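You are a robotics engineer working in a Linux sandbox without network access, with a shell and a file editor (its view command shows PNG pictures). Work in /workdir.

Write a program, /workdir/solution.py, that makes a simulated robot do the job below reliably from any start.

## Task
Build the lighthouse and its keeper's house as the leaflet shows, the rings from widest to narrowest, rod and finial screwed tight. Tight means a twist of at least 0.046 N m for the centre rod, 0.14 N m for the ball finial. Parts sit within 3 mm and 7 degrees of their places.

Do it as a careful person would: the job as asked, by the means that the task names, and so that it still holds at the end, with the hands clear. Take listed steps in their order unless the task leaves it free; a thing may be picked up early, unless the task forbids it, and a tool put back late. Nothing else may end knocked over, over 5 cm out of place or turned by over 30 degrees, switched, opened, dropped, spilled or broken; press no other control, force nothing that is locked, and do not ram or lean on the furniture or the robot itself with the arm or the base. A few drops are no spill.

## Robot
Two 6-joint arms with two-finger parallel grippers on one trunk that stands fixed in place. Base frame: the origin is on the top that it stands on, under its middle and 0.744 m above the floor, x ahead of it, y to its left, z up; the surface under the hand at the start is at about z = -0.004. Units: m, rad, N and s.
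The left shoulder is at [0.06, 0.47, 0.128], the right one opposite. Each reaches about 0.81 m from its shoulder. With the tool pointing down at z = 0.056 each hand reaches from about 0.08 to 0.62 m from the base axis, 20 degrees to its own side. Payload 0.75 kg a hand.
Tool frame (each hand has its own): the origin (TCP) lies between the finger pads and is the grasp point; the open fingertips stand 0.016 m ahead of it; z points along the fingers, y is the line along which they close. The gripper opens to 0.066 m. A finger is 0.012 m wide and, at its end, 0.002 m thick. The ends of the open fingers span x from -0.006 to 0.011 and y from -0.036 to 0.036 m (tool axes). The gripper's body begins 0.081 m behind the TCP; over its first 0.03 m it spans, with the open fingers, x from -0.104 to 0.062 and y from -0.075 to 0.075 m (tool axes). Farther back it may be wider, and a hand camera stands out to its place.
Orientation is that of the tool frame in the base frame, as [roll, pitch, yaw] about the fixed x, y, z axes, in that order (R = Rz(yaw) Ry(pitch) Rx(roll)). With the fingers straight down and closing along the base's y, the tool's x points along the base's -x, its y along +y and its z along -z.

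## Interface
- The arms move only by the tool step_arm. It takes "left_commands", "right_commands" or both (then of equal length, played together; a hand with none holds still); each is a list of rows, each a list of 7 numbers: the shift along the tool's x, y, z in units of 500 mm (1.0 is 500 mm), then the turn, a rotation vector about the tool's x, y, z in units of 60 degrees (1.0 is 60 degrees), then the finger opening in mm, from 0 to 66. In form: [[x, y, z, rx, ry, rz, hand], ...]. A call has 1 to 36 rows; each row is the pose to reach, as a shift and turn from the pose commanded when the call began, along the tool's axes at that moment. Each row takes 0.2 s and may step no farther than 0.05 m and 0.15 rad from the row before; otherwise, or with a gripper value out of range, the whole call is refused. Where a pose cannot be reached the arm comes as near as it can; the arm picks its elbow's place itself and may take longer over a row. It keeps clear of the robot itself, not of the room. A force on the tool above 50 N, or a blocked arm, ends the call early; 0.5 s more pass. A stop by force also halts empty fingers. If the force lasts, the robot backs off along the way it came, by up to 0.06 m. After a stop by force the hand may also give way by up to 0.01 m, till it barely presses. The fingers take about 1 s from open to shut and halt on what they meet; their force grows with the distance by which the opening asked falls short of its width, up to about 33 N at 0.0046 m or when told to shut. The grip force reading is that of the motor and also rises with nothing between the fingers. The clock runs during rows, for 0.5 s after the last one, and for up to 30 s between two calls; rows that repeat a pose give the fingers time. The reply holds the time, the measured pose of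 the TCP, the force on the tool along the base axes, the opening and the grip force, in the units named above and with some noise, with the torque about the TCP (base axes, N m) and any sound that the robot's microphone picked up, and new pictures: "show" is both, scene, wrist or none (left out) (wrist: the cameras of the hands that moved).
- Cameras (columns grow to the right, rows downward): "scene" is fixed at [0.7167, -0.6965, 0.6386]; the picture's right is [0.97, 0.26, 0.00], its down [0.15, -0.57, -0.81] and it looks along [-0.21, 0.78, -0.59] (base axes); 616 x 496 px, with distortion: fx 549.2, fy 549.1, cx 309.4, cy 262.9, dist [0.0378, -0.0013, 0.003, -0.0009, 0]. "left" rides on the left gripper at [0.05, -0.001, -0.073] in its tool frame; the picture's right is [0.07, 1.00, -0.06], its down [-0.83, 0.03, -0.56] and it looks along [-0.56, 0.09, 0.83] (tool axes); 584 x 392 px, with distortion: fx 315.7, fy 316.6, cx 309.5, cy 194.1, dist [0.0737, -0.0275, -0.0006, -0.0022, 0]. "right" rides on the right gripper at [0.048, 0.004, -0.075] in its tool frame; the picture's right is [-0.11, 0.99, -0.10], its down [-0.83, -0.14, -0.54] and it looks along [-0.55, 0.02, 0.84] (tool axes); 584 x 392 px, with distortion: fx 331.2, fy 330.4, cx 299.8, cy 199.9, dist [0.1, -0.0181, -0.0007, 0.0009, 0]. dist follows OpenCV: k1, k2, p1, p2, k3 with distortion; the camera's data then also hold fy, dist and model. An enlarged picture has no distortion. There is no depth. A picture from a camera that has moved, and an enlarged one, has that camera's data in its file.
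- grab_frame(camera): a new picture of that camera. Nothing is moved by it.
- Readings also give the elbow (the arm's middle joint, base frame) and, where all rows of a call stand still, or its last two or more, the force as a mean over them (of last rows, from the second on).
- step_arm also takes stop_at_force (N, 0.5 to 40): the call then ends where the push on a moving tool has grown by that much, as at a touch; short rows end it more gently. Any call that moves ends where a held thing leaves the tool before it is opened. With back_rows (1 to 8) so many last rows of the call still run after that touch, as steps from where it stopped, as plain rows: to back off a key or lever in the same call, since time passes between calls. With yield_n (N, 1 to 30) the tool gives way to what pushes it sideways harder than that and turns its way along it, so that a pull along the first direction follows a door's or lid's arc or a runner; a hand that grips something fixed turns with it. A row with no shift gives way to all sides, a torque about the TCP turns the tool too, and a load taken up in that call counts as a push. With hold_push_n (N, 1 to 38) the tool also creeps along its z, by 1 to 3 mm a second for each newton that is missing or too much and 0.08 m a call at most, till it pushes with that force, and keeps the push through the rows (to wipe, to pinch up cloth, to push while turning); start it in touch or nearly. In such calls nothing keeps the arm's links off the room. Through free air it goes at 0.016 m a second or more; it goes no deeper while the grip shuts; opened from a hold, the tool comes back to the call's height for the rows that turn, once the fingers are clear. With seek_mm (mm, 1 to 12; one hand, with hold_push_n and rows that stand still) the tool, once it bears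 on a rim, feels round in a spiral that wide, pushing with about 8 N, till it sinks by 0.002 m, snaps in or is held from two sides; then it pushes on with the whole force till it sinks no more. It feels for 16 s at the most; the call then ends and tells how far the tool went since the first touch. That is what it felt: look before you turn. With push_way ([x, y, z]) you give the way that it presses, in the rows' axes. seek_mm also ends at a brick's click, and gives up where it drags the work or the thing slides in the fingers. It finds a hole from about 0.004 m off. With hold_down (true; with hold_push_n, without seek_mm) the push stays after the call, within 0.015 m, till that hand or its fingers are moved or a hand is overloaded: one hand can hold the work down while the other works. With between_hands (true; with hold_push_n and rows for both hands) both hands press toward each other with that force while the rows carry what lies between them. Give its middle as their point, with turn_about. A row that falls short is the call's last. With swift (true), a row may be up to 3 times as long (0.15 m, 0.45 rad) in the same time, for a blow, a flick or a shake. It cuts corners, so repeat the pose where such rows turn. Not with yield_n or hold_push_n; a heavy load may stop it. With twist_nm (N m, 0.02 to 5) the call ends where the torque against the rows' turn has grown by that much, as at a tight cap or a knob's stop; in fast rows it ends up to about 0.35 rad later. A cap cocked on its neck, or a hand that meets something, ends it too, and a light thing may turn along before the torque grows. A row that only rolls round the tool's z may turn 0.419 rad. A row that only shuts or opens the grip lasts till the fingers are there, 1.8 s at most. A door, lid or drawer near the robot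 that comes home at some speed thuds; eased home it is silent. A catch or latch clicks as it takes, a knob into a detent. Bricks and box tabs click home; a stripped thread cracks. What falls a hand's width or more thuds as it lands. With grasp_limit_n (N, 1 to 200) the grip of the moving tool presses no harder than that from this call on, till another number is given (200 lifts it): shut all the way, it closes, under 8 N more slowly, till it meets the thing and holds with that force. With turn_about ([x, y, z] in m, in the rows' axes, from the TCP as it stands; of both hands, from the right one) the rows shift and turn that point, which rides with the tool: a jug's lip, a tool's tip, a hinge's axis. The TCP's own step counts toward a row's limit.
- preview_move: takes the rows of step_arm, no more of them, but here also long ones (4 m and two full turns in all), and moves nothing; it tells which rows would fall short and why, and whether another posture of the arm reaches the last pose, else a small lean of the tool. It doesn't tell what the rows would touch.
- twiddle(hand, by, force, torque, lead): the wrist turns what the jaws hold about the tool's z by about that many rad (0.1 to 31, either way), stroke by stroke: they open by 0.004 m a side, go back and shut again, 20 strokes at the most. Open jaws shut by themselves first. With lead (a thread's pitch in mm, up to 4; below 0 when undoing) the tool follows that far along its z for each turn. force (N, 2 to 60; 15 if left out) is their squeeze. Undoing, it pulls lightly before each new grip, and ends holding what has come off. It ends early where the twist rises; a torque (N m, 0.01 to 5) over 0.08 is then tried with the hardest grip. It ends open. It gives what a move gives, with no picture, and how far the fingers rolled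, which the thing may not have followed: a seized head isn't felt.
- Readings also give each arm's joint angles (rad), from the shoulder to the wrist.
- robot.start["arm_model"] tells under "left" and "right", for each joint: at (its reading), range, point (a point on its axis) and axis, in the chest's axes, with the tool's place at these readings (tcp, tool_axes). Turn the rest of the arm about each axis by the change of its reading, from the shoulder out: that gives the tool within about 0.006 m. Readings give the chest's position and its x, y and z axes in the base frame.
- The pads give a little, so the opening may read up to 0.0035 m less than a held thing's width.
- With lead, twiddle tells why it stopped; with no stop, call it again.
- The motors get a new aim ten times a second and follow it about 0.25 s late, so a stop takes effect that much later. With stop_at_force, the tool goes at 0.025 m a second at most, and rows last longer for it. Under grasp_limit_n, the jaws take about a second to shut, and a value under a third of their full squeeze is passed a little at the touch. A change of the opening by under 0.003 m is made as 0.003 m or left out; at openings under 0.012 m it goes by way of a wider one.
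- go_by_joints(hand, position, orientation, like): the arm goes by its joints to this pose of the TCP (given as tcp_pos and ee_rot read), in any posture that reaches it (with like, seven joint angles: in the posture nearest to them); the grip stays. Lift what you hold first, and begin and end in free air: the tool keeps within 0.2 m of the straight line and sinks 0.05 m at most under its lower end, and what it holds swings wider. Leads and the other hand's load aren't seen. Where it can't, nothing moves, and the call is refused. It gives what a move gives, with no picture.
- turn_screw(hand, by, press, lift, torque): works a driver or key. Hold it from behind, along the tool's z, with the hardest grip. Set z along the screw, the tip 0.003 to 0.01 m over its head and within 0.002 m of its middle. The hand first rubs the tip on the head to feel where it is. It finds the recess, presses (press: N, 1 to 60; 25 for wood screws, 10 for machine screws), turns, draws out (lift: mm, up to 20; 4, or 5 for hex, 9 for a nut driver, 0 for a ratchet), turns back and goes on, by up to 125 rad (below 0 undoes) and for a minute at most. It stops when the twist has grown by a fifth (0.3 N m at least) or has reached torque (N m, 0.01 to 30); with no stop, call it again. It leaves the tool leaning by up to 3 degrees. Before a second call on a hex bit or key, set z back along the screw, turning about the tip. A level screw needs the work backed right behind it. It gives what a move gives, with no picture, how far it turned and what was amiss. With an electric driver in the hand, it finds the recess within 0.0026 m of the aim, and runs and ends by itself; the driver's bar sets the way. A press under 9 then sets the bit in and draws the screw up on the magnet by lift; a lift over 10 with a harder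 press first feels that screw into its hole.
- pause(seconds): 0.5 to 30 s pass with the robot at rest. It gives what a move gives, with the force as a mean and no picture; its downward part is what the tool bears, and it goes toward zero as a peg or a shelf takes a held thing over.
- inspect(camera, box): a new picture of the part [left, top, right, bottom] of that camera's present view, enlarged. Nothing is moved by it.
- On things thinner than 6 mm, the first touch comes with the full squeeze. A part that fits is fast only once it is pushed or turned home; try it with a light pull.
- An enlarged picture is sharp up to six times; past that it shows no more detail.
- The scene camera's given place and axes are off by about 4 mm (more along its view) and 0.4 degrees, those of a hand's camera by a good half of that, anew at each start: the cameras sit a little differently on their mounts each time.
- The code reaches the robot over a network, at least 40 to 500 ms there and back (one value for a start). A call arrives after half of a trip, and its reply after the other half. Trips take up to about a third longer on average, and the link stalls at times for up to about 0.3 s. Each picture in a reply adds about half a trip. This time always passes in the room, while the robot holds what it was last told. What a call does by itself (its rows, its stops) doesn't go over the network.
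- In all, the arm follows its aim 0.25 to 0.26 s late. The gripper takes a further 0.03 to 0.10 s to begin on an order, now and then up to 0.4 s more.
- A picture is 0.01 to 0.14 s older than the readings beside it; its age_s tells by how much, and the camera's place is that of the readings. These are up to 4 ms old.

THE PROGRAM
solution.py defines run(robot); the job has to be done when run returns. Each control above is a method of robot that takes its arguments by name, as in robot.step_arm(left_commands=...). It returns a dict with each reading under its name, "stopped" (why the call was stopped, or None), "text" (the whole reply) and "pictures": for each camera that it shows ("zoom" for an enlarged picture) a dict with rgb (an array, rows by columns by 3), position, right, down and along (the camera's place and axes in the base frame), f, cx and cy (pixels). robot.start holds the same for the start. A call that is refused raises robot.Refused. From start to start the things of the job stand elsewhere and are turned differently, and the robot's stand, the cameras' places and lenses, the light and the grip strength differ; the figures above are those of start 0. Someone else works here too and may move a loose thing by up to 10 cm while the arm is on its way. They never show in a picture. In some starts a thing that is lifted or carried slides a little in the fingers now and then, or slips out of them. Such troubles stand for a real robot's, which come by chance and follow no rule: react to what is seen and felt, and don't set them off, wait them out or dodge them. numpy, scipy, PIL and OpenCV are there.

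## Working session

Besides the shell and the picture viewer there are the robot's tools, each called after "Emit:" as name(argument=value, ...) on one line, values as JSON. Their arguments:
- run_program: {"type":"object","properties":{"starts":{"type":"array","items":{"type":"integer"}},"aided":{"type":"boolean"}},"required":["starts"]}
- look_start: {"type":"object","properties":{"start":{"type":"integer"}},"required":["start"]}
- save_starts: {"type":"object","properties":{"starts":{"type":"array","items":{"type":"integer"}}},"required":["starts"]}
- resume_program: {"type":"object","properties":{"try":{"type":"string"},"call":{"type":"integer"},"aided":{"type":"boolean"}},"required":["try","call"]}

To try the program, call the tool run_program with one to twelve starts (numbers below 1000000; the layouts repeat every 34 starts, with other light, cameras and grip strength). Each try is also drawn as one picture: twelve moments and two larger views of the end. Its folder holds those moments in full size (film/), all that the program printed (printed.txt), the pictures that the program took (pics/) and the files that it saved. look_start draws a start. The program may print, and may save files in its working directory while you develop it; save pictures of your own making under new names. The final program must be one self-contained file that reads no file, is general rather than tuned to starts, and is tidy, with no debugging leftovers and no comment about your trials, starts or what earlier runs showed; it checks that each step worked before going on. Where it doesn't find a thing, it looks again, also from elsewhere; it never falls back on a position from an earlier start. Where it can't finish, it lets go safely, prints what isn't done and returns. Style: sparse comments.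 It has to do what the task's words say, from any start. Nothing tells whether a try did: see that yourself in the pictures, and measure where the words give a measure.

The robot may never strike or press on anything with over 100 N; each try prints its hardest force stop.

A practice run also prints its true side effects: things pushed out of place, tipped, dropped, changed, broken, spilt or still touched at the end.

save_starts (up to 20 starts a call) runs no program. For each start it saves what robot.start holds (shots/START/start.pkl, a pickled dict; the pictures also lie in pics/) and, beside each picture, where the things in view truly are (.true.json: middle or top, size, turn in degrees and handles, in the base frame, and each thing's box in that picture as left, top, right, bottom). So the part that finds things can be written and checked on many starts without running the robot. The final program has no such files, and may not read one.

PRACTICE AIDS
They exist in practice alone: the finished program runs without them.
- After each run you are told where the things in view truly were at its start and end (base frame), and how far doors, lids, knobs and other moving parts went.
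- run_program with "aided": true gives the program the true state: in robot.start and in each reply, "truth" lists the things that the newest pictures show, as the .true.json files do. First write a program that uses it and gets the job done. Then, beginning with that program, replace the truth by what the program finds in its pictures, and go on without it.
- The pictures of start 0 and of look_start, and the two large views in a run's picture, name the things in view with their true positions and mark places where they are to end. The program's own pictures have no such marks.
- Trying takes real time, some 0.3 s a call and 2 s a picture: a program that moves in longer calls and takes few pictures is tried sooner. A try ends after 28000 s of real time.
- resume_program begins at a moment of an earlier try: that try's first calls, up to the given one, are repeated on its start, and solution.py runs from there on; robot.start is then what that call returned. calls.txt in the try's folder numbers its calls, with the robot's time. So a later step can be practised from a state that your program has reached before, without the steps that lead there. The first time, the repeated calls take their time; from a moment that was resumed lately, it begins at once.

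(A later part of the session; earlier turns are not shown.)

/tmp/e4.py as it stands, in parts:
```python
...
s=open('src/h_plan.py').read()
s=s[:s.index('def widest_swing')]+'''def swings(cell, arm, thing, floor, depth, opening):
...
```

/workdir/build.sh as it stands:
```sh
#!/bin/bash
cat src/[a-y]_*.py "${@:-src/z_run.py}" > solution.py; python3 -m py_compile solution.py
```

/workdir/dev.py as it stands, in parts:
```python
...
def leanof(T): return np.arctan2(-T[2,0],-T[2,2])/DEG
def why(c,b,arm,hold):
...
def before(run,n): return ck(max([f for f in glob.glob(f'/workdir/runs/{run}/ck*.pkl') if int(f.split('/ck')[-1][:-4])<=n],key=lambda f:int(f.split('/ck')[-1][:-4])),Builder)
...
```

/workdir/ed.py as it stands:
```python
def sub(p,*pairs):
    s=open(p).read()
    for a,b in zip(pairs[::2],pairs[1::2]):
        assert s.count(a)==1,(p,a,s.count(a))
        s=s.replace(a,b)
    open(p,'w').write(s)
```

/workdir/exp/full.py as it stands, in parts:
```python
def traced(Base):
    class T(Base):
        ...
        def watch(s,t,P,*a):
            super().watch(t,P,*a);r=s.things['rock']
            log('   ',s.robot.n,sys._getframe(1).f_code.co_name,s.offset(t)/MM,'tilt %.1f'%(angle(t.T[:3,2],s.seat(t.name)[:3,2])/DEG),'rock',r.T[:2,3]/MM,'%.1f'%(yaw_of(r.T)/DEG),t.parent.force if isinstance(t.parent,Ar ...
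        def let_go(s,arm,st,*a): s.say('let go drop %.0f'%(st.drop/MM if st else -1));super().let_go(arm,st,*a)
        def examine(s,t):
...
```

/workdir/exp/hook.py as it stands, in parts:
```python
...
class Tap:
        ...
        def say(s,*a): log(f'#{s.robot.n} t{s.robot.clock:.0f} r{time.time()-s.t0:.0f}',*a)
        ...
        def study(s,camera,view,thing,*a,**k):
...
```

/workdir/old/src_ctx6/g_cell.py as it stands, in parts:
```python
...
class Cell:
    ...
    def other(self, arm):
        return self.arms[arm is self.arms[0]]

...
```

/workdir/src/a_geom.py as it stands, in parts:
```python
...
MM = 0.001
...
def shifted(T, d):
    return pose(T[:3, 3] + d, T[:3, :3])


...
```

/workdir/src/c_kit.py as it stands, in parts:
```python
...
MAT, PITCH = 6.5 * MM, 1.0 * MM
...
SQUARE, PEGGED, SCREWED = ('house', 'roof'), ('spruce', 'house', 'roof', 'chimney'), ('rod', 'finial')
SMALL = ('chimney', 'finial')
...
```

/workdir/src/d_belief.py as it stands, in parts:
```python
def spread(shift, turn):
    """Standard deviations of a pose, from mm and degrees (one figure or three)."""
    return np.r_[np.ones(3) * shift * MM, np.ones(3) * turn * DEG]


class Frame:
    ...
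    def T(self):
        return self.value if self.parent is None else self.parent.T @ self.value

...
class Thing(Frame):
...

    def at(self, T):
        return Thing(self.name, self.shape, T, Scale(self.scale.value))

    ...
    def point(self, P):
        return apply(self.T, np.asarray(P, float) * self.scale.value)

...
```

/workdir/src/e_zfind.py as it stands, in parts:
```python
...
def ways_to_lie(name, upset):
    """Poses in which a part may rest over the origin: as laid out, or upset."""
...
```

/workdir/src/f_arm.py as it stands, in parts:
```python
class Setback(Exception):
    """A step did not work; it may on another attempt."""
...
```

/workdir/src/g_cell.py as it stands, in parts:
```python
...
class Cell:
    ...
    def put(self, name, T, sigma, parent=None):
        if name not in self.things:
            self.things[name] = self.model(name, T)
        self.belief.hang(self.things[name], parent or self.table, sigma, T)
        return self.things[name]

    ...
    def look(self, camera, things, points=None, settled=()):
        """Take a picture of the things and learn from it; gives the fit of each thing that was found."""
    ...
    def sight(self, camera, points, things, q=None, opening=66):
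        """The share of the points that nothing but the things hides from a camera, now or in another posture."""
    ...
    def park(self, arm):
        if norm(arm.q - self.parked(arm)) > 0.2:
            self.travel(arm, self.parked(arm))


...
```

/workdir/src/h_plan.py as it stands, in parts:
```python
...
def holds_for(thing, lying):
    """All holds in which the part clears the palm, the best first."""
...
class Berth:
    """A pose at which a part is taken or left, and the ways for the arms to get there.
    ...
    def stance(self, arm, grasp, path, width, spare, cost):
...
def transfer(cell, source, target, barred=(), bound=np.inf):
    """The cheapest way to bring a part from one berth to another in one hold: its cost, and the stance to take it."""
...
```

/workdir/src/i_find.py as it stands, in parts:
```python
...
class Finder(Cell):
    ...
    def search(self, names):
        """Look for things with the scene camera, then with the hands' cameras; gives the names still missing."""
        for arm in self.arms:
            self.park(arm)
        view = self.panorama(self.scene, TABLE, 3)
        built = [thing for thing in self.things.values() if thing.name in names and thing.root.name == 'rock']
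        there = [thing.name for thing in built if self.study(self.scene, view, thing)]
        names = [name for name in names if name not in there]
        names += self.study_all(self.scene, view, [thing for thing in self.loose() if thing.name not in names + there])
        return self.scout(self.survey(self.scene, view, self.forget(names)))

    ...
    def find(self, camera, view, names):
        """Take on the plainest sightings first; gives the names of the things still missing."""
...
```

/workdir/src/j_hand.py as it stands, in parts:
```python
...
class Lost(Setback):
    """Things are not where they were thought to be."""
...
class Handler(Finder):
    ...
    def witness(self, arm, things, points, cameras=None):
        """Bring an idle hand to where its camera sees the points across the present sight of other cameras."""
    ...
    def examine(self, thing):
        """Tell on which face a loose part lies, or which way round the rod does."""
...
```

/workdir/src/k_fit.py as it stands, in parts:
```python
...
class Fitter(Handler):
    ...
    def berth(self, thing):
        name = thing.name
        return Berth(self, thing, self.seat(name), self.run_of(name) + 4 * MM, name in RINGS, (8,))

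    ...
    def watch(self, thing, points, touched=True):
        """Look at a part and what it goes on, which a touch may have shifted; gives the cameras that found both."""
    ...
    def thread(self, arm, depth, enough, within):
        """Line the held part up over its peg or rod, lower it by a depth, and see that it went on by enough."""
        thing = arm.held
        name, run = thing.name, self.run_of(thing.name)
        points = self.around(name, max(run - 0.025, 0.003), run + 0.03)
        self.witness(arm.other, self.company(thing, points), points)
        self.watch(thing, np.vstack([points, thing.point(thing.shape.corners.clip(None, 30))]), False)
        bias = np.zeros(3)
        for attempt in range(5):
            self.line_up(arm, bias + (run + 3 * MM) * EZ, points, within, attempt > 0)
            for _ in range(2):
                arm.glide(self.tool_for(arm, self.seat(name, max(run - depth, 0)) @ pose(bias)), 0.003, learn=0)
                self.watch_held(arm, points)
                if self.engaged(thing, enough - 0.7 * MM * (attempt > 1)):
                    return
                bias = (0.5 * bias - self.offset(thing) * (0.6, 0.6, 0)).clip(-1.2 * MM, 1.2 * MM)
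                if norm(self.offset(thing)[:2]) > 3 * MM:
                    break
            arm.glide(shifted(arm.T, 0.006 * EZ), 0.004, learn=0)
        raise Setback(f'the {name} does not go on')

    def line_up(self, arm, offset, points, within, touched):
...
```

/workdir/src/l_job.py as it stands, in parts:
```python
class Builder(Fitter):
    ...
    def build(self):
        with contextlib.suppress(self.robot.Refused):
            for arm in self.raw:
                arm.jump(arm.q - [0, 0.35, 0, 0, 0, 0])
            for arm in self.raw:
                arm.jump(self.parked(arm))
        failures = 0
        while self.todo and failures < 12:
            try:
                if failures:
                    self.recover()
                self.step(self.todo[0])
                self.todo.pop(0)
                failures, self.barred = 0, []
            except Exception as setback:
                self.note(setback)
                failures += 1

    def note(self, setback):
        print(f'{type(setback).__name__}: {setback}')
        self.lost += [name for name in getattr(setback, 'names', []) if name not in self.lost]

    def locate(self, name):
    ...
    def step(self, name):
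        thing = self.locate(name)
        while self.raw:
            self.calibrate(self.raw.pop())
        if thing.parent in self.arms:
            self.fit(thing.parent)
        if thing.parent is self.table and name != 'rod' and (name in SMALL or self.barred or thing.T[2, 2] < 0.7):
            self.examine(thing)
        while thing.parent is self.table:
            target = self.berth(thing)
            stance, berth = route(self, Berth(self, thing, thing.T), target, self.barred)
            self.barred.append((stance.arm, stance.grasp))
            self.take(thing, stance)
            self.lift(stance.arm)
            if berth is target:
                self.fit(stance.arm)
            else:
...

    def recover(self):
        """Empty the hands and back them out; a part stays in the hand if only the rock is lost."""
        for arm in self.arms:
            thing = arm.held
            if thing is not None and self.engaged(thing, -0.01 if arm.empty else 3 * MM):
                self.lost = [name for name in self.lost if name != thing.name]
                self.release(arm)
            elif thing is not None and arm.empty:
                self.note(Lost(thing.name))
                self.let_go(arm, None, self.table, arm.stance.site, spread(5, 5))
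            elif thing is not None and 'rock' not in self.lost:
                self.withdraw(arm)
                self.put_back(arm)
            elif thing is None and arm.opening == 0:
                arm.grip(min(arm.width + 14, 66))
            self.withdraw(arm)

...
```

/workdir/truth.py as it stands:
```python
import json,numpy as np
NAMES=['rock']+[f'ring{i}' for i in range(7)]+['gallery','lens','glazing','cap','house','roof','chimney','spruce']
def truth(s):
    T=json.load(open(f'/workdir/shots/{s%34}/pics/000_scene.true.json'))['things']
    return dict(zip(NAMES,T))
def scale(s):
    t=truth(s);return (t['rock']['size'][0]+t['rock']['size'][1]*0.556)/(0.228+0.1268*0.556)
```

```bash
cd /workdir && cat src/f_arm.py; cat runs/034_start214/printed.txt; cat dry.py; cat lg.sh
```

```text
class Setback(Exception):
    """A step did not work; it may on another attempt."""


class Arm:
    """One arm: where its readings put it, where it truly is, and how to move it finely.

    The joints stick, so each stays put till its aim has crossed a band; aims are set at the band's edge."""
    FAULTS = np.r_[spread(3, (0.3, 0.3, 0.1)), np.full(3, 3 * MM), 0.015, 0.02, 0.025, 0.05, 0.04, 0.05,
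                   np.full(6, 0.012), 0, 0.002, 0.004, 0.012, 0.012, 0, np.full(6, 0.004)]
    STIFFNESS = np.array([165.0, 210, 420, 60, 100, 20])
    USUAL = np.array([0.6, 0.3, 1.4, 0.0, 1.0, 0.0])

    def __init__(self, robot, side, belief):
        self.robot, self.side, self.belief = robot, side, belief
        start = robot.start
        self.chain = Chain(start['arm_model'][side], np.array(start['chest position']))
        self.real = copy.copy(self.chain)
        self.value, self.span = np.zeros(len(self.FAULTS)), None
        belief.doubt(self, self.FAULTS)
        self.q = np.array(start[side + '_joint angles'])[Chain.JOINTS]
        self.edges = np.zeros((2, 6))
        self.opening, self.limit = 66.0, 200.0
        self.held = self.stance = self.other = None
        self.take(start)
        self.halt()
        self.trunk = Thing('trunk', TRUNK, pose(self.chain.shoulder), Scale(MM))
        mount = inv(self.reading) @ camera_pose(start['pictures'][side])
        self.camera = belief.doubt(Camera(side, start['pictures'][side], mount, self), spread(2.5, 0.3))

    def take(self, reply):
        side, before = self.side, self.q
        self.reading = pose(reply[side + '_tcp_pos'], Rotation.from_euler('xyz', reply[side + '_ee_rot']).as_matrix())
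        self.q = self.chain.refine(np.array(reply[side + '_joint angles'])[Chain.JOINTS], self.reading)
        self.width, self.squeeze = reply[side + '_width'] / MM, reply[side + '_finger_force']
        self.force, self.torque = np.array(reply[side + '_contact_force']), np.array(reply[side + '_ft_torque'])
        moved = norm(self.q - before)
        keep = np.exp(-0.5 * (moved / 0.6) ** 2 - moved / 5)
        self.belief.fade(slice(self.span.stop - 6, self.span.stop), keep, self.FAULTS[-6:])
        self.value = np.r_[self.value[:-6], keep * self.value[-6:]]
        self.move(0)

    def halt(self):
        self.aim, self.commanded, self.adrift = self.q.copy(), self.reading, True

    def move(self, d):
        self.value = self.value + d
        self.real.lengths = self.chain.lengths + self.value[6:9]
        self.base = nudged(pose(self.chain.shoulder), self.value[:6]) @ pose(-self.chain.shoulder)
        self.T = self.true_pose(self.q)

    @property
    def empty(self):
        return self.width < 5 or self.squeeze < 2

    def causes(self, q):
        return np.hstack([np.eye(6), np.diag(q - self.USUAL), np.diag(self.chain.gravity(q)), np.eye(6)])

    def bent(self, q):
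        return q + self.causes(q) @ self.value[9:]

    def true_pose(self, q):
        return self.base @ self.real.fk(self.bent(q))

    def slopes(self, size):
        q = self.bent(self.q)
        T, points, _ = self.real.frames(q)
        J = np.zeros((6, size))
        links = np.vstack([unit([points[2] - points[1], points[3] - points[2], T[:3, 2]]).T, np.zeros((3, 3))])
        J[:, self.span] = np.hstack([carried(T[:3, 3] - points[0]), links, self.real.jacobian(q) @ self.causes(self.q)])
        return J

    def postures(self, T):
        """The readings at which the tool is truly at T."""
        found = []
        for true in self.real.ik(inv(self.base) @ T):
            q = 2 * true - self.bent(true)
            found.append(q + true - self.bent(q))
        return found

    def near(self, T, q=None):
        """The posture for T that follows on from q, or None."""
        q = self.q if q is None else q
        found = [q + wrap(p - q) for p in self.postures(T)]
        best = min(found, key=lambda p: norm(p - q), default=None)
        return best if best is not None and self.room(best) > 0 else None

    def room(self, q):
        """How far the posture is from the joints' ends and from a straight elbow."""
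        return min(np.minimum(q - self.chain.low, self.chain.high - q).min() - 0.06,
                   0.7 * (q[2] - self.chain.crank - 0.14))

    def strain(self, q):
        """How awkward a posture is: near a limit, with a straight wrist, or twisted."""
        return ((0.12 / (self.room(q) + 0.02)) ** 2 + (0.33 / (abs(q[4]) + 0.01)) ** 4
                + 0.08 * q[3] ** 2 + 0.02 * q[5] ** 2)

    def parts(self, q=None, opening=None):
        """Fingers, palm, forearm and upper arm, now or in another posture."""
        T, points, axes = self.real.frames(self.bent(self.q if q is None else q))
        opening = round(2 * (self.width if opening is None else opening)) / 2
        links = [pose(points[k], np.c_[cross(axes[1], z), axes[1], z])
                 for k in (2, 1) for z in [unit(points[k + 1] - points[k])]]
        return [Thing(f'{self.side} {name}', shape, self.base @ at, Scale(MM)) for name, shape, at in
                zip(('fingers', 'palm', 'forearm', 'upper arm'), (finger_shape(opening), PALM, FOREARM, UPPER_ARM),
                    (T, T, *links))]

    def between(self, a, b):
        """Postures from one to another, all joints turning evenly."""
        tips = [self.chain.fk(q)[:3, 3] for q in (a, (a + b) / 2, b)]
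        n = int(max(abs(b - a).max() / 0.07, (norm(tips[1] - tips[0]) + norm(tips[2] - tips[1])) / 0.02)) + 2
        return np.linspace(a, b, n + 1)[1:]

    def line(self, T, step=0.012):
        """Postures along the straight way to T, or None."""
        q, d = self.q, gap(self.T, T)
        n, path = int(max(norm(d[:3]) / step, norm(d[3:]) / (5 * step))) + 2, []
        for k in range(n):
            q = self.near(nudged(self.T, d * np.sin((k + 1) / n * np.pi / 2)), q)
            if q is None:
                return None
            path.append(q)
        return path

    def glide(self, T, step=0.012, learn=0.15):
        path = self.line(T, step)
        if path is None:
            raise Setback(f'the {self.side} arm does not reach so far')
        self.follow(path + path[-1:], learn)

    def grip(self, opening, limit=None):
        self.opening = opening
        options = {} if limit in (None, self.limit) else {'grasp_limit_n': limit}
        self.limit = limit or self.limit
        self.send([self.aim] * 2, **options)

    def lean_on(self, force):
        """The lead of the aims that presses straight down with so many newtons."""
        return -force * self.chain.jacobian(self.q)[2] / self.STIFFNESS

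    def press(self, force):
        """Press down for a moment."""
        rest, push = self.aim, self.lean_on(force)
        self.send([rest + share * push for share in (0.3, 0.6, 0.85, 1, 1, 1, 0.6, 0.2, 0)])

    def bear_down(self, force):
        """Press down till the next move."""
        rest, push = self.aim, self.lean_on(force)
        self.send([rest + share * push for share in (0.2, 0.4, 0.6, 0.8, 1)])

    def band(self, q):
        """The lead of the aim at which each joint begins to move down, and up."""
        load = self.chain.gravity(q)
        middle = load * (0, -0.003, -0.0019, 0, 0, 0)
        half = np.array([0.003, 0.006, 0.009, 0.004, 0.005, 0.004]) + abs(load) * (0, 0.00165, 0, 0, 0, 0)
        return np.array([middle - half, middle + half]) + self.edges

    def send(self, aims, **options):
        """Play joint aims as rows."""
        poses, last = [], self.aim
        for aim in aims:
            step = gap(self.chain.fk(last), self.chain.fk(aim))
            n = int(max(norm(step[:3]) / 0.045, norm(step[3:]) / 0.135, abs(aim - last).max() / 0.2)) + 1
            poses += [last + (aim - last) * (k + 1) / n for k in range(n)]
            last = aim
        for first in range(0, len(poses), 36):
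            batch = poses[first:first + 36]
            moves = [inv(self.commanded) @ self.chain.fk(aim) for aim in batch]
            rows = [[*map(float, np.r_[D[:3, 3] / 0.5, rotvec(D[:3, :3]) / (60 * DEG)]), float(self.opening)]
                    for D in moves]
            reply = self.robot.step_arm(**{self.side + '_commands': rows}, **options)
            self.aim, self.commanded = batch[-1], self.chain.fk(batch[-1])
            self.take(reply)
            self.other.take(reply)
            if reply['stopped']:
                self.other.halt()
            if reply['stopped'] or 'out of reach' in reply['text']:
                self.halt()
                raise Setback(f'the {self.side} arm was stopped: {reply["stopped"] or "out of reach"}')

    def follow(self, path, learn=0.15):
        """Lead the joints through the postures of a path."""
        aims, last, lead = [], self.q, self.aim - self.q
        way = np.zeros(6)
        for q in path:
            moving = abs(q - last) > 0.0008
            turned = moving & (np.sign(q - last) != way)
            way = np.where(moving, np.sign(q - last), way)
            band = self.band(q)
            before, lead = lead, np.where(way > 0, band[1], np.where(way < 0, band[0], lead))
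            if (abs(lead - before) * turned > 0.008).any():
                aims.append(last + lead)
            aims.append(q + lead)
            last = np.where(moving, q, last)
        self.send(aims)
        short = learn * np.clip(path[-1] - self.q, -0.012, 0.012) * (not self.adrift)
        self.edges += short * np.array([np.where(way < 0, 1, 0.5), np.where(way > 0, 1, 0.5)]) * abs(way)
        self.edges = np.clip(self.edges, -0.025, 0.025)

    def jump(self, q):
        """Go to a posture by the robot's own joint move, which also pins down what is commanded."""
        T = self.chain.fk(q)
        reply = self.robot.go_by_joints(hand=self.side, position=T[:3, 3].tolist(), like=np.insert(q, 2, 0).tolist(),
                                        orientation=Rotation.from_matrix(T[:3, :3]).as_euler('xyz').tolist())
        self.aim, self.commanded, self.adrift = q.copy(), T, False
        self.take(reply)
The spruce is in place, 0.8 mm off.
The house is in place, 0.7 mm off.
Setback: the roof sits badly in the hand
The roof is in place, 0.5 mm off.
The chimney is in place, 0.3 mm off.
Lost: lost sight of the rod
Setback: the rod does not go on
Setback: the rod does not go on
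Lost: lost sight of the rod
Setback: the rod does not go on
Lost: lost sight of the rod
The rod has had 6.9 turns, the last with twists of [0.08, 0.06, 0.11, 0.08, 0.07] N m.
The rod is in place, 0.5 mm off.
The ring 1 is in place, 0.6 mm off.
The ring 2 is in place, 0.7 mm off.
The ring 3 is in place, 1.3 mm off.
The ring 4 is in place, 0.9 mm off.
The ring 5 is in place, 0.8 mm off.
The ring 6 is in place, 1.2 mm off.
The ring 7 is in place, 0.9 mm off.
The gallery is in place, 1.0 mm off.
The lens is in place, 1.1 mm off.
The glazing is in place, 0.6 mm off.
The cap is in place, 0.6 mm off.
The finial has had 6.6 turns, the last with twists of [0.18, 0.19, 0.31] N m.
The finial is in place, 1.5 mm off.
The lighthouse and the house are built.
# dry.py RUN_startN CALL : runs solution.py's (dev build) run() on a stub robot with perfect sight from that checkpoint
import sys,os,glob,pickle
run_,n_=sys.argv[1],int(sys.argv[2]);os.makedirs('/tmp/dry/'+run_,exist_ok=True);os.chdir('/tmp/dry/'+run_)
exec(compile(open('/workdir/solution.py').read(),'/workdir/solution.py','exec'))
f_=max([f for f in glob.glob(f'/workdir/runs/{run_}/ck*.pkl') if int(f.split('/ck')[-1][:-4])<=n_],key=lambda f:int(f.split('/ck')[-1][:-4]))
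R0=pickle.load(open(f'/workdir/runs/{run_}/log.pkl','rb'))['log'][0][2]
class Stub:
    Refused=ZeroDivisionError;start={'clock':0}
    def reply(s,Q):
        r=dict(R0,stopped=None,text='')
        for a in c_.arms:
            q,w=Q.get(a,(a.q,a.width));T=a.chain.fk(q)
            r.update({a.side+'_tcp_pos':T[:3,3],a.side+'_ee_rot':Rotation.from_matrix(T[:3,:3]).as_euler('xyz'),a.side+'_joint angles':np.insert(q,2,0),a.side+'_width':w*MM,a.side+'_finger_force':10})
        return r
    def step_arm(s,**k):
        Q={}
        for a in c_.arms:
            if a.side+'_commands' in k:
                row=k[a.side+'_commands'][-1];f=sys._getframe();w=row[6];q=None
                while f:
                    if f.f_code.co_name=='follow' and q is None: q=f.f_locals['path'][-1]
                    if f.f_code.co_name=='take' and 'stance' in f.f_locals: s.w=f.f_locals['stance'].width-1
                    f=f.f_back
                Q[a]=(a.q if q is None else q,w or getattr(s,'w',20))
        return s.reply(Q)
    def go_by_joints(s,hand,like,**k): return s.reply({a:(np.delete(like,2),a.width) for a in c_.arms if a.side==hand})
    def pause(s,**k): return s.reply({})
    def inspect(s,camera,box): return dict(pictures=dict(zoom=dict(rgb=np.zeros((392,584,3)),f=600,cx=300,cy=200)))
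def resumed(robot,Base):
    global c_
    class Blind(hooked(Base)):
        def look(s,cam,things,P=None,st=()): return {t:types.SimpleNamespace(merit=1,count=99) for t in things}
        def search(s,names): return []
        def examine(s,t): s.views_of(t,t.point(t.shape.corners.mean(0)))
        def let_go(s,arm,st,base,T,sg):
            f=sys._getframe(1);super().let_go(arm,st,base,f.f_locals['berth'].T if f.f_code.co_name=='set_down' else T,sg)
        def study_all(s,*a): return []
    c_=Blind(robot,f_);return c_
run(Stub());print(''.join(l[:150] for l in open('log.txt') if not l.startswith('    ') or 'File' in l)[-int(os.environ.get('N',1500)):])
#!/bin/bash
# lg.sh run [pattern] [n]
grep -v '^   [0-9]' runs/$1*/log.txt | grep -E "${2:-.}" | tail -${3:-40} | cut -c1-190
```

```bash
cd /workdir && cat t20.py; cat py; cat ed.py; ls runs/034_start214 runs/034_start214/film; nproc
```

```text
from dev import *
# can each upset part be brought home?
for n in sys.argv[1:]:
    n=n.replace('_',' ');k=int([l for l in open('runs/031_start160/log.txt') if l.strip().endswith('STEP '+n)][-1].split()[0][1:])
    W=ways_to_lie(n,True);seen=[]
    for w in W[2::24]+W[-1:]:
        if any(norm(w[2,:3]-s)<.01 for s in seen): continue
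        seen.append(w[2,:3]);c=before('031_start160',k);t=c.things[n];c.put(n,shifted(w,(.52,-.3,c.table.T[2,3]+MAT)),spread(1,1));tg=c.berth(t);o=[];t0=time.time()
        try:
          for j in range(4):
            src=Berth(c,t,t.T);st,b=route(c,src,tg);o.append(f'{st.arm.side[0]}{leanof(st.grasp):.0f}({transfer(c,src,b)[0]:.0f})')
            if b is tg: break
            c.put(n,b.T,spread(1,1))
        except Setback: o.append('FAIL')
        print(n,w[2,:3],o,'%.0fs'%(time.time()-t0),flush=True)
#!/bin/bash
cd /workdir; PYTHONPATH=/workdir:$PYTHONPATH exec python3 "$@"
def sub(p,*pairs):
    s=open(p).read()
    for a,b in zip(pairs[::2],pairs[1::2]):
        assert s.count(a)==1,(p,a,s.count(a))
        s=s.replace(a,b)
    open(p,'w').write(s)
runs/034_start214:
calls.txt
film
film.png
pics
printed.txt
solution.py

runs/034_start214/film:
00_0s.png
01_58s.png
02_112s.png
03_236s.png
04_394s.png
05_639s.png
06_898s.png
07_1121s.png
08_1383s.png
09_1898s.png
10_2334s.png
11_2798s.png
2
```

View /workdir/runs/034_start214/film.png

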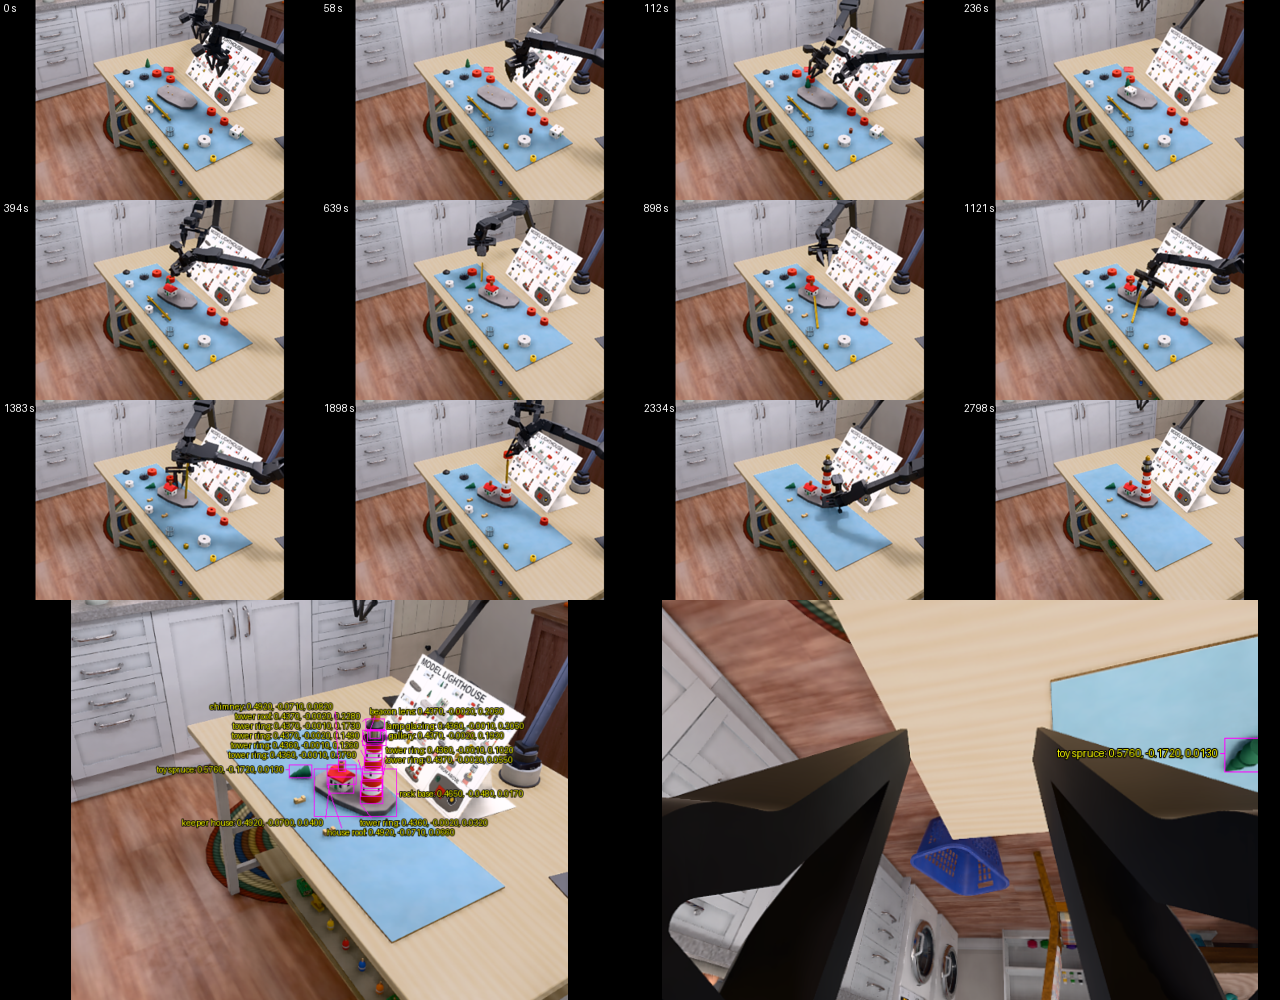

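```bash
cd /workdir && cat dev.py; time timeout 500 ./py t20.py spruce
```

```text
import glob,json,pickle,sys,os,time
for _f in sorted(glob.glob('/workdir/src/[a-y]_*.py')): exec(compile(open(_f).read(),_f,'exec'))
from truth import truth,NAMES,scale as tscale
from PIL import Image
np.set_printoptions(precision=2,suppress=True,linewidth=220)
def kscale(s): return tscale(s)*0.9625*MM
def load(f):
    p=json.load(open(f[:-4]+'.json'));p['rgb']=np.array(Image.open(f).convert('RGB'));return p
def sheet(ims,out,cols):
    w=max(i.shape[1] for i in ims);h=max(i.shape[0] for i in ims)
    W=np.zeros((h*((len(ims)+cols-1)//cols),w*min(cols,len(ims)),3),np.uint8)
    for k,i in enumerate(ims): W[(k//cols)*h:(k//cols)*h+i.shape[0],(k%cols)*w:(k%cols)*w+i.shape[1]]=i
    Image.fromarray(W).save(out)
def logpics(run):
    L=pickle.load(open(run+'/log.pkl','rb'));files=sorted(glob.glob(run+'/pics/*zoom.png'));k=0
    for e in L:
        if 'zoom' in e['r']['pictures']: e['file']=files[k];k+=1
    return L
def meas(r,h): return pose(r[h+'_tcp_pos'],Rotation.from_euler('xyz',r[h+'_ee_rot']).as_matrix())
def start(s): return pickle.load(open(f'/workdir/shots/{s}/start.pkl','rb'))
def chain(h,s=4): st=start(s);return Chain(st['arm_model'][h],np.array(st['chest position']))
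def pano(s):
    d=pickle.load(open(f'/workdir/pano/{s}.pkl','rb'));d['rgb']=np.array(Image.open(f'/workdir/pano/{s}.png').convert('RGB'))
    return View(d,d['T']),d
NEW=['rock']+RINGS+['gallery','lens','glazing','cap','house','roof','chimney','spruce']
def tru(s): return dict(zip(NEW,truth(s).values()))
def draw(view,things,others=(),im=None):
    im=view.rgb.copy() if im is None else im
    for t in [t for t in things if t.name!="rests"]:
        for u in view.outline(t,view.in_front(t,others,0),3)[1]: cv2.circle(im,(int(u[0]),int(u[1])),0 if im.shape[1]<700 else 1,(255,0,255),-1)
    return im
def ck(path,cls=None):
    class U(pickle.Unpickler):
        def persistent_load(u,i): return None if i=='robot' else shape_of(i[1]) if i[0]=='shape' else globals()[i[1]]
    n,tr,d=U(open(path if os.path.exists(path) else '/workdir/runs/'+path,'rb')).load()
    c=object.__new__(cls or Handler);c.__dict__.update(d);c.truth=tr;c.arms[0].other,c.arms[1].other=c.arms[::-1];return c
def topview(c,extra=(),k=700):
    im=np.full((int(.85*k),int(1.4*k),3),255,np.uint8)
    for t in sorted(list(c.things.values())+list(extra),key=lambda t:t.name!='mat'):
        for h in t.shape.hulls:
            X=t.point(h.points);uv=np.c_[(X[:,1]+.7)*k,X[:,0]*k].astype(np.int32)
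            cv2.polylines(im,[cv2.convexHull(uv)],True,(200,0,0) if t in extra else (0,0,0),1)
        if t not in extra: cv2.putText(im,t.name[:3]+t.name[-1],(int((t.T[1,3]+.7)*k)-12,int(t.T[0,3]*k)),0,.33,(0,0,255))
    for a in c.arms: cv2.circle(im,(int((a.chain.shoulder[1]+.7)*k),int(.06*k)),int(.6*k),(0,200,0))
    return im
def last(run,cls=None): return ck(max(glob.glob(f'/workdir/runs/{run}/ck*.pkl'),key=lambda f:int(f.split('/ck')[-1][:-4])),cls or Builder)
def leanof(T): return np.arctan2(-T[2,0],-T[2,2])/DEG
def why(c,b,arm,hold):
    opts=[(*o,g) for g in map(hold.grasp,hold.turns) for o in b.paths(arm,b.T@g)]
    if not opts: return 'reach'
    best=None
    for st,path,g in opts:
        op=min(hold.width+b.spares[-1],66)
        G=np.array([[b.obstacles[arm].gap_to(p) for p in arm.parts(q,op)] for q in path])+(0.005,0,-.004,-.004)
        if best is None or G.min()>best[0]: best=(G.min(),'fpFU'[G.min(0).argmin()],st)
    s=b.best(arm,hold)
    return f'OK{s.cost:.1f}' if s else f'{best[1]}{best[0]/MM:.0f}(s{best[2]:.0f})'
def explain(c,name,mc=9):
    t=c.things[name];src=Berth(c,t,t.T);tg=c.berth(t)
    print(name,t.T[:3,3]/MM,'tilt %.0f'%(angle(t.T[:3,2],EZ)/DEG),'->',tg.T[:3,3]/MM)
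    for h in holds_for(t,src.lying):
        r=[why(c,b,a,h) for a in c.arms for b in(src,tg)]
        if -45<leanof(h.T)<75 and h.cost<mc: print('  lean %.0f w%.0f c%.1f'%(leanof(h.T),h.width,h.cost),'L',*r[:2],'R',*r[2:])
def shot(run,n,c):
    "the zoom picture of call n with the camera where checkpoint c puts it"
    d='/workdir/runs/'+run;Ls=sorted(glob.glob(d+'/L*.jpg'));k=[int(f[-9:-5]) for f in Ls].index(n);side=Ls[k][-5]
    p=load(sorted(glob.glob(d+'/pics/*zoom.png'),key=lambda f:int(f.split('/')[-1].split('_')[0]))[k])
    r=[r for m,_,r in pickle.load(open(d+'/log.pkl','rb'))['log'] if m<n][-1]
    for a in c.arms: a.take(r)
    cam={'s':c.scene,'l':c.arms[0].camera,'r':c.arms[1].camera}[side]
    return View(p,cam.T),cam
def readings(run): return {n:r for n,_,r in pickle.load(open(f'/workdir/runs/{run}/log.pkl','rb'))['log']}
def before(run,n): return ck(max([f for f in glob.glob(f'/workdir/runs/{run}/ck*.pkl') if int(f.split('/ck')[-1][:-4])<=n],key=lambda f:int(f.split('/ck')[-1][:-4])),Builder)
def gaps(c,arm,q=None,lim=0.04):
    o=[]
    for p in arm.parts(q)+([arm.held] if arm.held and q is None else []):
        for t in list(c.things.values())+arm.other.parts()+[arm.other.trunk]:
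            d=p.distance(t.point(t.shape.skin)).min()
            if d<lim and t is not arm.held and t.name!='mat': o.append(f'{p.name}-{t.name} {d/MM:.0f}')
    return o

def rawshot(run,n):
    d='/workdir/runs/'+run;Ls=sorted(glob.glob(d+'/L*.jpg'));k=[int(f[-9:-5]) for f in Ls].index(n)
    p=load(sorted(glob.glob(d+'/pics/*zoom.png'),key=lambda f:int(f.split('/')[-1].split('_')[0]))[k]);return View(p,camera_pose(p))
def repano(run,n,c):
    "the joined view that ends with call n"
    ks={int(f[-9:-5]) for f in glob.glob(f'/workdir/runs/{run}/L*.jpg')};ns=[n]
    while ns[0]-1 in ks: ns.insert(0,ns[0]-1)
    vs=[shot(run,k,c) for k in ns];cam=vs[0][1]
    for v,_ in vs: v.T=cam.T
    return joined([v for v,_ in vs]),cam
def chatty(c,names,ims=None):
    class F(type(c)):
        def sightings(s,camera,view,chart,screens,name,upset,count):
            f=super().sightings(camera,view,chart,screens,name,upset,count);seen=[]
            for x in sorted(f,key=lambda x:-x.rank) if name in names else []:
                p=x.thing.point(x.thing.shape.corners.mean(0))
                if all(norm(p-q)>.02 for q in seen) and len(seen)<3 and x.rank>.4:
                    seen.append(p);print('  ',name,upset,count,(p/MM).round(),'rank %.2f merit %.2f n%d'%(x.rank,x.merit,x.count),x.thing.T[:3,2])
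                    if ims is not None:
                        u=(view.project(p).astype(int)-45).clip(0)
                        im=cv2.resize(view.rgb[u[1]:u[1]+90,u[0]:u[0]+90],None,fx=3,fy=3,interpolation=cv2.INTER_CUBIC)
                        for p in view.outline(x.thing,[],2)[1]: cv2.circle(im,tuple(((p-u)*3).astype(int).tolist()),1,(0,255,0),-1)
                        ims.append(im)
            return f
    c.__class__=F;return c
spruce [-0.96  0.   -0.27] ['FAIL'] 168s
real	2m48.607s
user	2m47.311s
sys	0m0.116s
```

```bash
cd /workdir && cat > t23.py <<'EOF'
from dev import *
n='spruce';k=int([l for l in open('runs/031_start160/log.txt') if l.strip().endswith('STEP '+n)][-1].split()[0][1:])
W=ways_to_lie(n,True)
for w in W[2::4]:
    c=before('031_start160',k);t=c.things[n];c.put(n,shifted(w,(.52,-.3,c.table.T[2,3]+MAT)),spread(1,1));tg=c.berth(t);src=Berth(c,t,t.T)
    print('tip dir',w[:3,2],'direct',transfer(c,src,tg)[0])
    print('   ',' | '.join('%.0f/%.0f:%s %s'%(leanof(h.T),h.T[2,3]/MM,why(c,src,c.arms[1],h),why(c,tg,c.arms[1],h)) for h in holds_for(t,True) if leanof(h.T)>0 or leanof(h.T)<-60)[:900] if w is W[2] else '')
EOF
time ./py t23.py
```

```text
tip dir [ 0.83  0.48 -0.27] direct inf
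    30/21:reach OK0.7 | 42/20:reach OK0.8 | 18/21:reach OK0.7 | 52/18:reach OK0.8 | 58/17:reach OK0.9 | 30/24:reach OK0.7 | 5/20:reach OK0.6 | 42/23:reach OK0.7 | 18/24:reach OK0.6 | 52/22:reach OK0.8 | 58/21:reach OK0.8 | 62/17:reach OK0.8 | 5/23:reach OK0.6 | 66/16:reach OK3.2 | 72/14:OK2.6 p-7(s1) | -70/12:p-27(s12) p-32(s0) | 62/20:reach OK0.8 | 82/12:OK0.7 p-23(s2) | 66/19:reach OK0.8 | -82/9:OK2.7 p-64(s1) | 72/18:OK2.8 p-3(s1) | 94/9:OK0.6 p-36(s1) | -94/6:OK1.4 p-92(s5) | -70/16:p-46(s5) p-29(s1) | 104/6:OK0.5 p-53(s1) | 82/15:OK0.7 p-19(s2) | -82/13:OK3.6 p-61(s1) | 94/12:OK0.5 p-32(s1) | -94/9:OK1.5 p-88(s4) | 104/9:OK0.5 p-49(s1)
tip dir [ 0.    0.96 -0.27] direct 2.6833317946658486
    
tip dir [-0.83  0.48 -0.27] direct 4.878501426269362
    
tip dir [-0.83 -0.48 -0.27] direct 3.7155810445106487
    
tip dir [-0.   -0.96 -0.27] direct 3.2623418242096083
    
tip dir [ 0.83 -0.48 -0.27] direct 3.2351958907656
    
real	0m37.591s
user	0m37.168s
sys	0m0.124s
```

```bash
cd /workdir && cat > /tmp/e1.py <<'EOF'
import ed
ed.sub('src/l_job.py',
"""        failures = 0
        while self.todo and failures < 12:
            try:
                if failures:
                    self.recover()
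                self.step(self.todo[0])
                self.todo.pop(0)
                failures, self.barred = 0, []
            except Exception as setback:
                self.note(setback)
                failures += 1
""",
"""        failures = 0
        for _ in range(80):
            try:
                if failures:
                    self.recover()
                self.step(self.todo[0])
                self.todo.pop(0)
                troubled, failures, self.barred = failures > 0, 0, []
                if troubled or not self.todo:
                    self.review()
            except Exception as setback:
                self.note(setback)
                failures += 1
            if not self.todo or failures == 12:
                return
""",
"""        if thing.parent is self.table and name != 'rod' and (name in SMALL or self.barred or thing.T[2, 2] < 0.7):
            self.examine(thing)
""",
"""        doubtful = name in (*SMALL, *self.handled) or self.barred or thing.T[2, 2] < 0.7 and name != 'rod'
        if thing.parent is self.table and doubtful:
            self.examine(thing)
""",
"""    def recover(self):
""",
"""    def review(self):
        \"\"\"Parts that two cameras miss on their pegs, and that none finds there, are to be fitted again.\"\"\"
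        rock, missed = self.things['rock'], []
        unseen = [self.things[name] for name in PEGGED if name not in self.todo]
        for camera in (self.scene, *(arm.camera for arm in self.arms)):
            for arm in self.arms:
                self.park(arm)
            points = {thing: thing.point(thing.shape.corners) for thing in unseen}
            if camera is not self.scene:
                self.witness(camera.parent, unseen, np.vstack(list(points.values())))
            shown = [thing for thing in unseen if self.sight(camera, points[thing], [thing, thing.parent]) > 0.7]
            found = self.look(camera, [rock, *shown])
            missed += shown * (rock in found)
            unseen = [thing for thing in unseen if not any(other in found and other.rides_on(thing) for other in shown)]
            if not unseen:
                return
        gone = [thing.name for thing in unseen if missed.count(thing) > 1]
        self.todo = gone + self.todo
        if gone:
            raise Lost(*gone)

    def recover(self):
""")
ed.sub('src/d_belief.py',
"""    def at(self, T):
""",
"""    def rides_on(self, other):
        return self is other or isinstance(self.parent, Thing) and self.parent.rides_on(other)

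    def at(self, T):
""")
ed.sub('src/k_fit.py',
"""        raise Setback(f'the {name} does not go on')
""",
"""        self.mistaken += [(name, arm.stance.site)] * (name == 'rod')
        raise Setback(f'the {name} does not go on')
""")
ed.sub('src/i_find.py',
"""        there = [thing.name""",
"""        if built and not self.study(self.scene, view, built[0].root):
            self.find(self.scene, view, ['rock'])
        there = [thing.name""")
ed.sub('exp/hook.py',"super().watch(t,P,*a);r=s.things['rock']","cams=super().watch(t,P,*a);r=s.things['rock']",
"t.parent.force if isinstance(t.parent,Arm) else '')\n","t.parent.force if isinstance(t.parent,Arm) else '',''.join(sorted(x.name[0] for x in cams)));return cams\n        def witness(s,arm,*a): super().witness(arm,*a);s.say('witness',arm.side,sys._getframe(1).f_code.co_name)\n        def review(s): s.say('REVIEW');super().review();s.say('reviewed')\n")
EOF
./py /tmp/e1.py && ./build.sh && python3 lint.py; sed -n 1,60p src/e_view.py; sed -n 60,129p src/b_shape.py
```

```text
class Camera(Frame):
    def __init__(self, name, picture, value, parent=None):
        super().__init__(value, parent)
        self.name, self.size = name, np.array(np.shape(picture['rgb'])[1::-1])
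        self.f, self.centre, self.dist = picture['f'], (picture['cx'], picture['cy']), picture.get('dist', (0, 0))

    def pixels(self, P, T=None):
        """Where points lie in the plain, distorted picture."""
        X = apply(inv(self.T if T is None else T), P)
        xy = (X[:, :2] / np.maximum(X[:, 2:], 0.01)).clip(-1.3, 1.3)
        k1, k2 = self.dist[:2]
        r2 = (xy ** 2).sum(1, keepdims=True)
        return xy * (1 + k1 * r2 + k2 * r2 ** 2) * self.f + self.centre

    def sees(self, P, T=None, border=8):
        uv = self.pixels(P, T)
        return ((uv > border) & (uv < self.size - border)).all(1)

    def box_around(self, P, margin):
        uv = self.pixels(P).clip(0, self.size)
        half = self.size / 2 * np.clip(((np.ptp(uv, axis=0) + 2 * margin) / self.size).max(), 1 / 6, 1)
        middle = ((uv.min(0) + uv.max(0)) / 2).clip(half, self.size - half)
        return [int(round(v)) for v in (*(middle - half), *(middle + half))]


class View:
    """An undistorted picture with its camera's pose."""

    def __init__(self, picture, T):
        self.T = T
        self.f, self.centre = picture['f'], np.array([picture['cx'], picture['cy']])
        self.rgb = np.asarray(picture['rgb'], np.uint8)
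        self.size = np.array(self.rgb.shape[1::-1])
        self.fields = {}

    def project(self, P):
        X = apply(inv(self.T), P)
        return X[..., :2] / np.maximum(X[..., 2:], 1e-3) * self.f + self.centre

    def ray(self, uv):
        d = (np.asarray(uv, float) - self.centre) / self.f
        return np.concatenate([d, np.ones(d.shape[:-1] + (1,))], -1) @ self.T[:3, :3].T

    def on_level(self, uv, z):
        d = self.ray(uv)
        return self.T[:3, 3] + d * (z - self.T[2, 3]) / np.minimum(d[..., 2:], -1e-3)

    def inside(self, uv, border=0):
        return ((uv >= border) & (uv <= self.size - 1 - border)).all(-1)

    def pixels(self, uv):
        flat = np.asarray(uv, np.float32).reshape(len(uv), -1, 2)
        got = cv2.remap(self.rgb, flat[..., 0] - 0.5, flat[..., 1] - 0.5, cv2.INTER_LINEAR,
                        borderMode=cv2.BORDER_REPLICATE)
        return got.reshape(np.shape(uv)[:-1] + (3,)).astype(np.float32)

    def outline(self, thing, others=(), spacing=7.0):
        """The visible edge points of a thing (its own axes), their pixels and normals, and which are outline."""

    def bore(self, radius, top):
        return self.circle(radius, top, 1).circle(radius, 0, -1)

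    def faceted(self, points, smooth=False):
        points = np.array(points, float)
        hull = ConvexHull(points)
        for k, corners in enumerate(hull.simplices):
            for m, other in enumerate(hull.neighbors[k]):
                a, b = hull.equations[k, :3], hull.equations[other, :3]
                if other > k and a @ b < 0.99:
                    self.lines.append((*points[np.delete(corners, m)], a, b, smooth))
        return self.block(points)

    def patch(self, points, normal):
        points = np.array(points, float)
        self.lines += [(a, b, normal, normal, False) for a, b in zip(points, np.roll(points, 1, 0))]
        return self

    def edges(self, eye, spacing):
        """Points and tangents of the edges that face the eye, and whether each is an outline."""
        out = []
        for x, y, r, z, ar, az, br, bz, smooth in self.rims:
            n = int(np.clip(2 * np.pi * r / spacing, 10, 90))
            a = (np.arange(n) + 0.5) * 2 * np.pi / n
            radial = np.c_[np.cos(a), np.sin(a), np.zeros(n)]
            P = radial * r + (x, y, z)
            sight = unit(eye - P)
            across = (sight * radial).sum(1)
            first, second = across * ar + sight[:, 2] * az > 0, across * br + sight[:, 2] * bz > 0
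            keep = (first ^ second) if smooth else (first | second)
            out.append((P[keep], cross(EZ, radial[keep]), (first ^ second)[keep]))
        for r, z, half in self.wires:
            n = int(np.clip(np.pi * r / spacing, 10, 60))
            a = (np.arange(n) + 0.5) * 2 * np.pi / n
            P, t = np.c_[r * np.cos(a), r * np.sin(a), np.full(n, z)], np.c_[-np.sin(a), np.cos(a), np.zeros(n)]
            out += [(P + side * unit(cross(t, eye - P)), t, np.zeros(n, bool)) for side in (half, -half)]
        for x, y, r0, z0, r1, z1 in self.flanks:
            e = eye - (x, y, z0)
            c = (r0 + (r1 - r0) / (z1 - z0) * e[2]) / max(np.hypot(e[0], e[1]), 1e-6)
            if abs(c) < 1:
                for a in np.arctan2(e[1], e[0]) + np.arccos(c) * np.array([1, -1]):
                    radial = np.array([np.cos(a), np.sin(a), 0])
                    out.append(along(radial * r0 + (x, y, z0), radial * r1 + (x, y, z1), spacing, True))
        for A, B, a, b, smooth in self.lines:
            first, second = (eye - A) @ a > 0, (eye - A) @ b > 0
            if first != second or (first and not smooth):
                out.append(along(A, B, spacing, first != second))
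        return [np.concatenate(part) for part in zip(*out)]

    def hides(self, eye, P, grow):
        """Which of the points lie behind this shape, seen from the eye."""
        normals = self.planes[..., :3]
        start = (normals @ eye + self.planes[..., 3] - grow)[..., None]
        rate = normals @ (P - eye).T
        t = -start / np.where(np.abs(rate) < 1e-9, 1e-9, rate)
        enter, leave = np.where(rate < 0, t, 0).max(0), np.where(rate >= 0, t, 1).min(0)
        return (enter.clip(0) < leave.clip(None, 1)).any(0)

    def distance(self, P):
        return (self.planes[..., :3] @ P.T + self.planes[..., 3:]).max(0).min(0)


def along(A, B, spacing, outline):
    n = int(np.clip(round(norm(B - A) / spacing), 1, 80))
    return A + np.outer((np.arange(n) + 0.5) / n, B - A), np.tile(unit(B - A), (n, 1)), np.full(n, outline)


def box(x, y, z):
    return list(itertools.product(x, y, z))Traceback (most recent call last):
  File "/tmp/e1.py", line 82, in <module>
    ed.sub('exp/hook.py',"super().watch(t,P,*a);r=s.things['rock']","cams=super().watch(t,P,*a);r=s.things['rock']",
    ~~~~~~^^^^^^^^^^^^^^^^^^^^^^^^^^^^^^^^^^^^^^^^^^^^^^^^^^^^^^^^^^^^^^^^^^^^^^^^^^^^^^^^^^^^^^^^^^^^^^^^^^^^^^^^^^
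    "t.parent.force if isinstance(t.parent,Arm) else '')\n","t.parent.force if isinstance(t.parent,Arm) else '',''.join(sorted(x.name[0] for x in cams)));return cams\n        def witness(s,arm,*a): super().witness(arm,*a);s.say('witness',arm.side,sys._getframe(1).f_code.co_name)\n        def review(s): s.say('REVIEW');super().review();s.say('reviewed')\n")
    ^^^^^^^^^^^^^^^^^^^^^^^^^^^^^^^^^^^^^^^^^^^^^^^^^^^^^^^^^^^^^^^^^^^^^^^^^^^^^^^^^^^^^^^^^^^^^^^^^^^^^^^^^^^^^^^^^^^^^^^^^^^^^^^^^^^^^^^^^^^^^^^^^^^^^^^^^^^^^^^^^^^^^^^^^^^^^^^^^^^^^^^^^^^^^^^^^^^^^^^^^^^^^^^^^^^^^^^^^^^^^^^^^^^^^^^^^^^^^^^^^^^^^^^^^^^^^^^^^^^^^^^^^^^^^^^^^^^^^^^^^^^^^^^^^^^^^^^^^^^^^^^^^^^^^^^^^^^^^^^^^^^^^^^^^^^^^^^^^^^^^^^^^^^^^^^^^^
  File "/workdir/ed.py", line 4, in sub
    assert s.count(a)==1,(p,a,s.count(a))
           ^^^^^^^^^^^^^
AssertionError: ('exp/hook.py', "super().watch(t,P,*a);r=s.things['rock']", 0)
```

```bash
cd /workdir && cat > /tmp/e2.py <<'EOF'
import ed
ed.sub('exp/full.py',"super().watch(t,P,*a);r=s.things['rock']","cams=super().watch(t,P,*a);r=s.things['rock']",
"t.parent.force if isinstance(t.parent,Arm) else '')\n","t.parent.force if isinstance(t.parent,Arm) else '',''.join(sorted(x.name[0] for x in cams)));return cams\n        def witness(s,arm,*a): super().witness(arm,*a);s.say('witness',arm.side,sys._getframe(1).f_code.co_name)\n        def review(s): s.say('REVIEW');super().review();s.say('reviewed')\n")
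EOF
./py /tmp/e2.py && ./build.sh && python3 lint.py; grep -n "def review" -A22 src/l_job.py | head -5; ls runs | tail -45 | tr '\n' ' '
```

```text
attr? min 666
attr? max 666
unused: []
long: []
79:    def review(self):
80-        """Parts that two cameras miss on their pegs, and that none finds there, are to be fitted again."""
81-        rock, missed = self.things['rock'], []
82-        unseen = [self.things[name] for name in PEGGED if name not in self.todo]
83-        for camera in (self.scene, *(arm.camera for arm in self.arms)):
030_start127 030_start128 030_start129 030_start130 030_start131 030_start132 030_start133 031_start145 031_start156 031_start158 031_start159 031_start160 031_start161 031_start162 031_start164 031_start165 031_start167 031_start168 031_start169 032_start111 032_start145 032_start156 032_start158 032_start159 032_start160 032_start161 032_start162 033_start111 033_start145 033_start156 033_start158 033_start160 033_start161 034_start204 034_start205 034_start206 034_start207 034_start208 034_start209 034_start210 034_start211 034_start212 034_start213 034_start214 034_start215 
```

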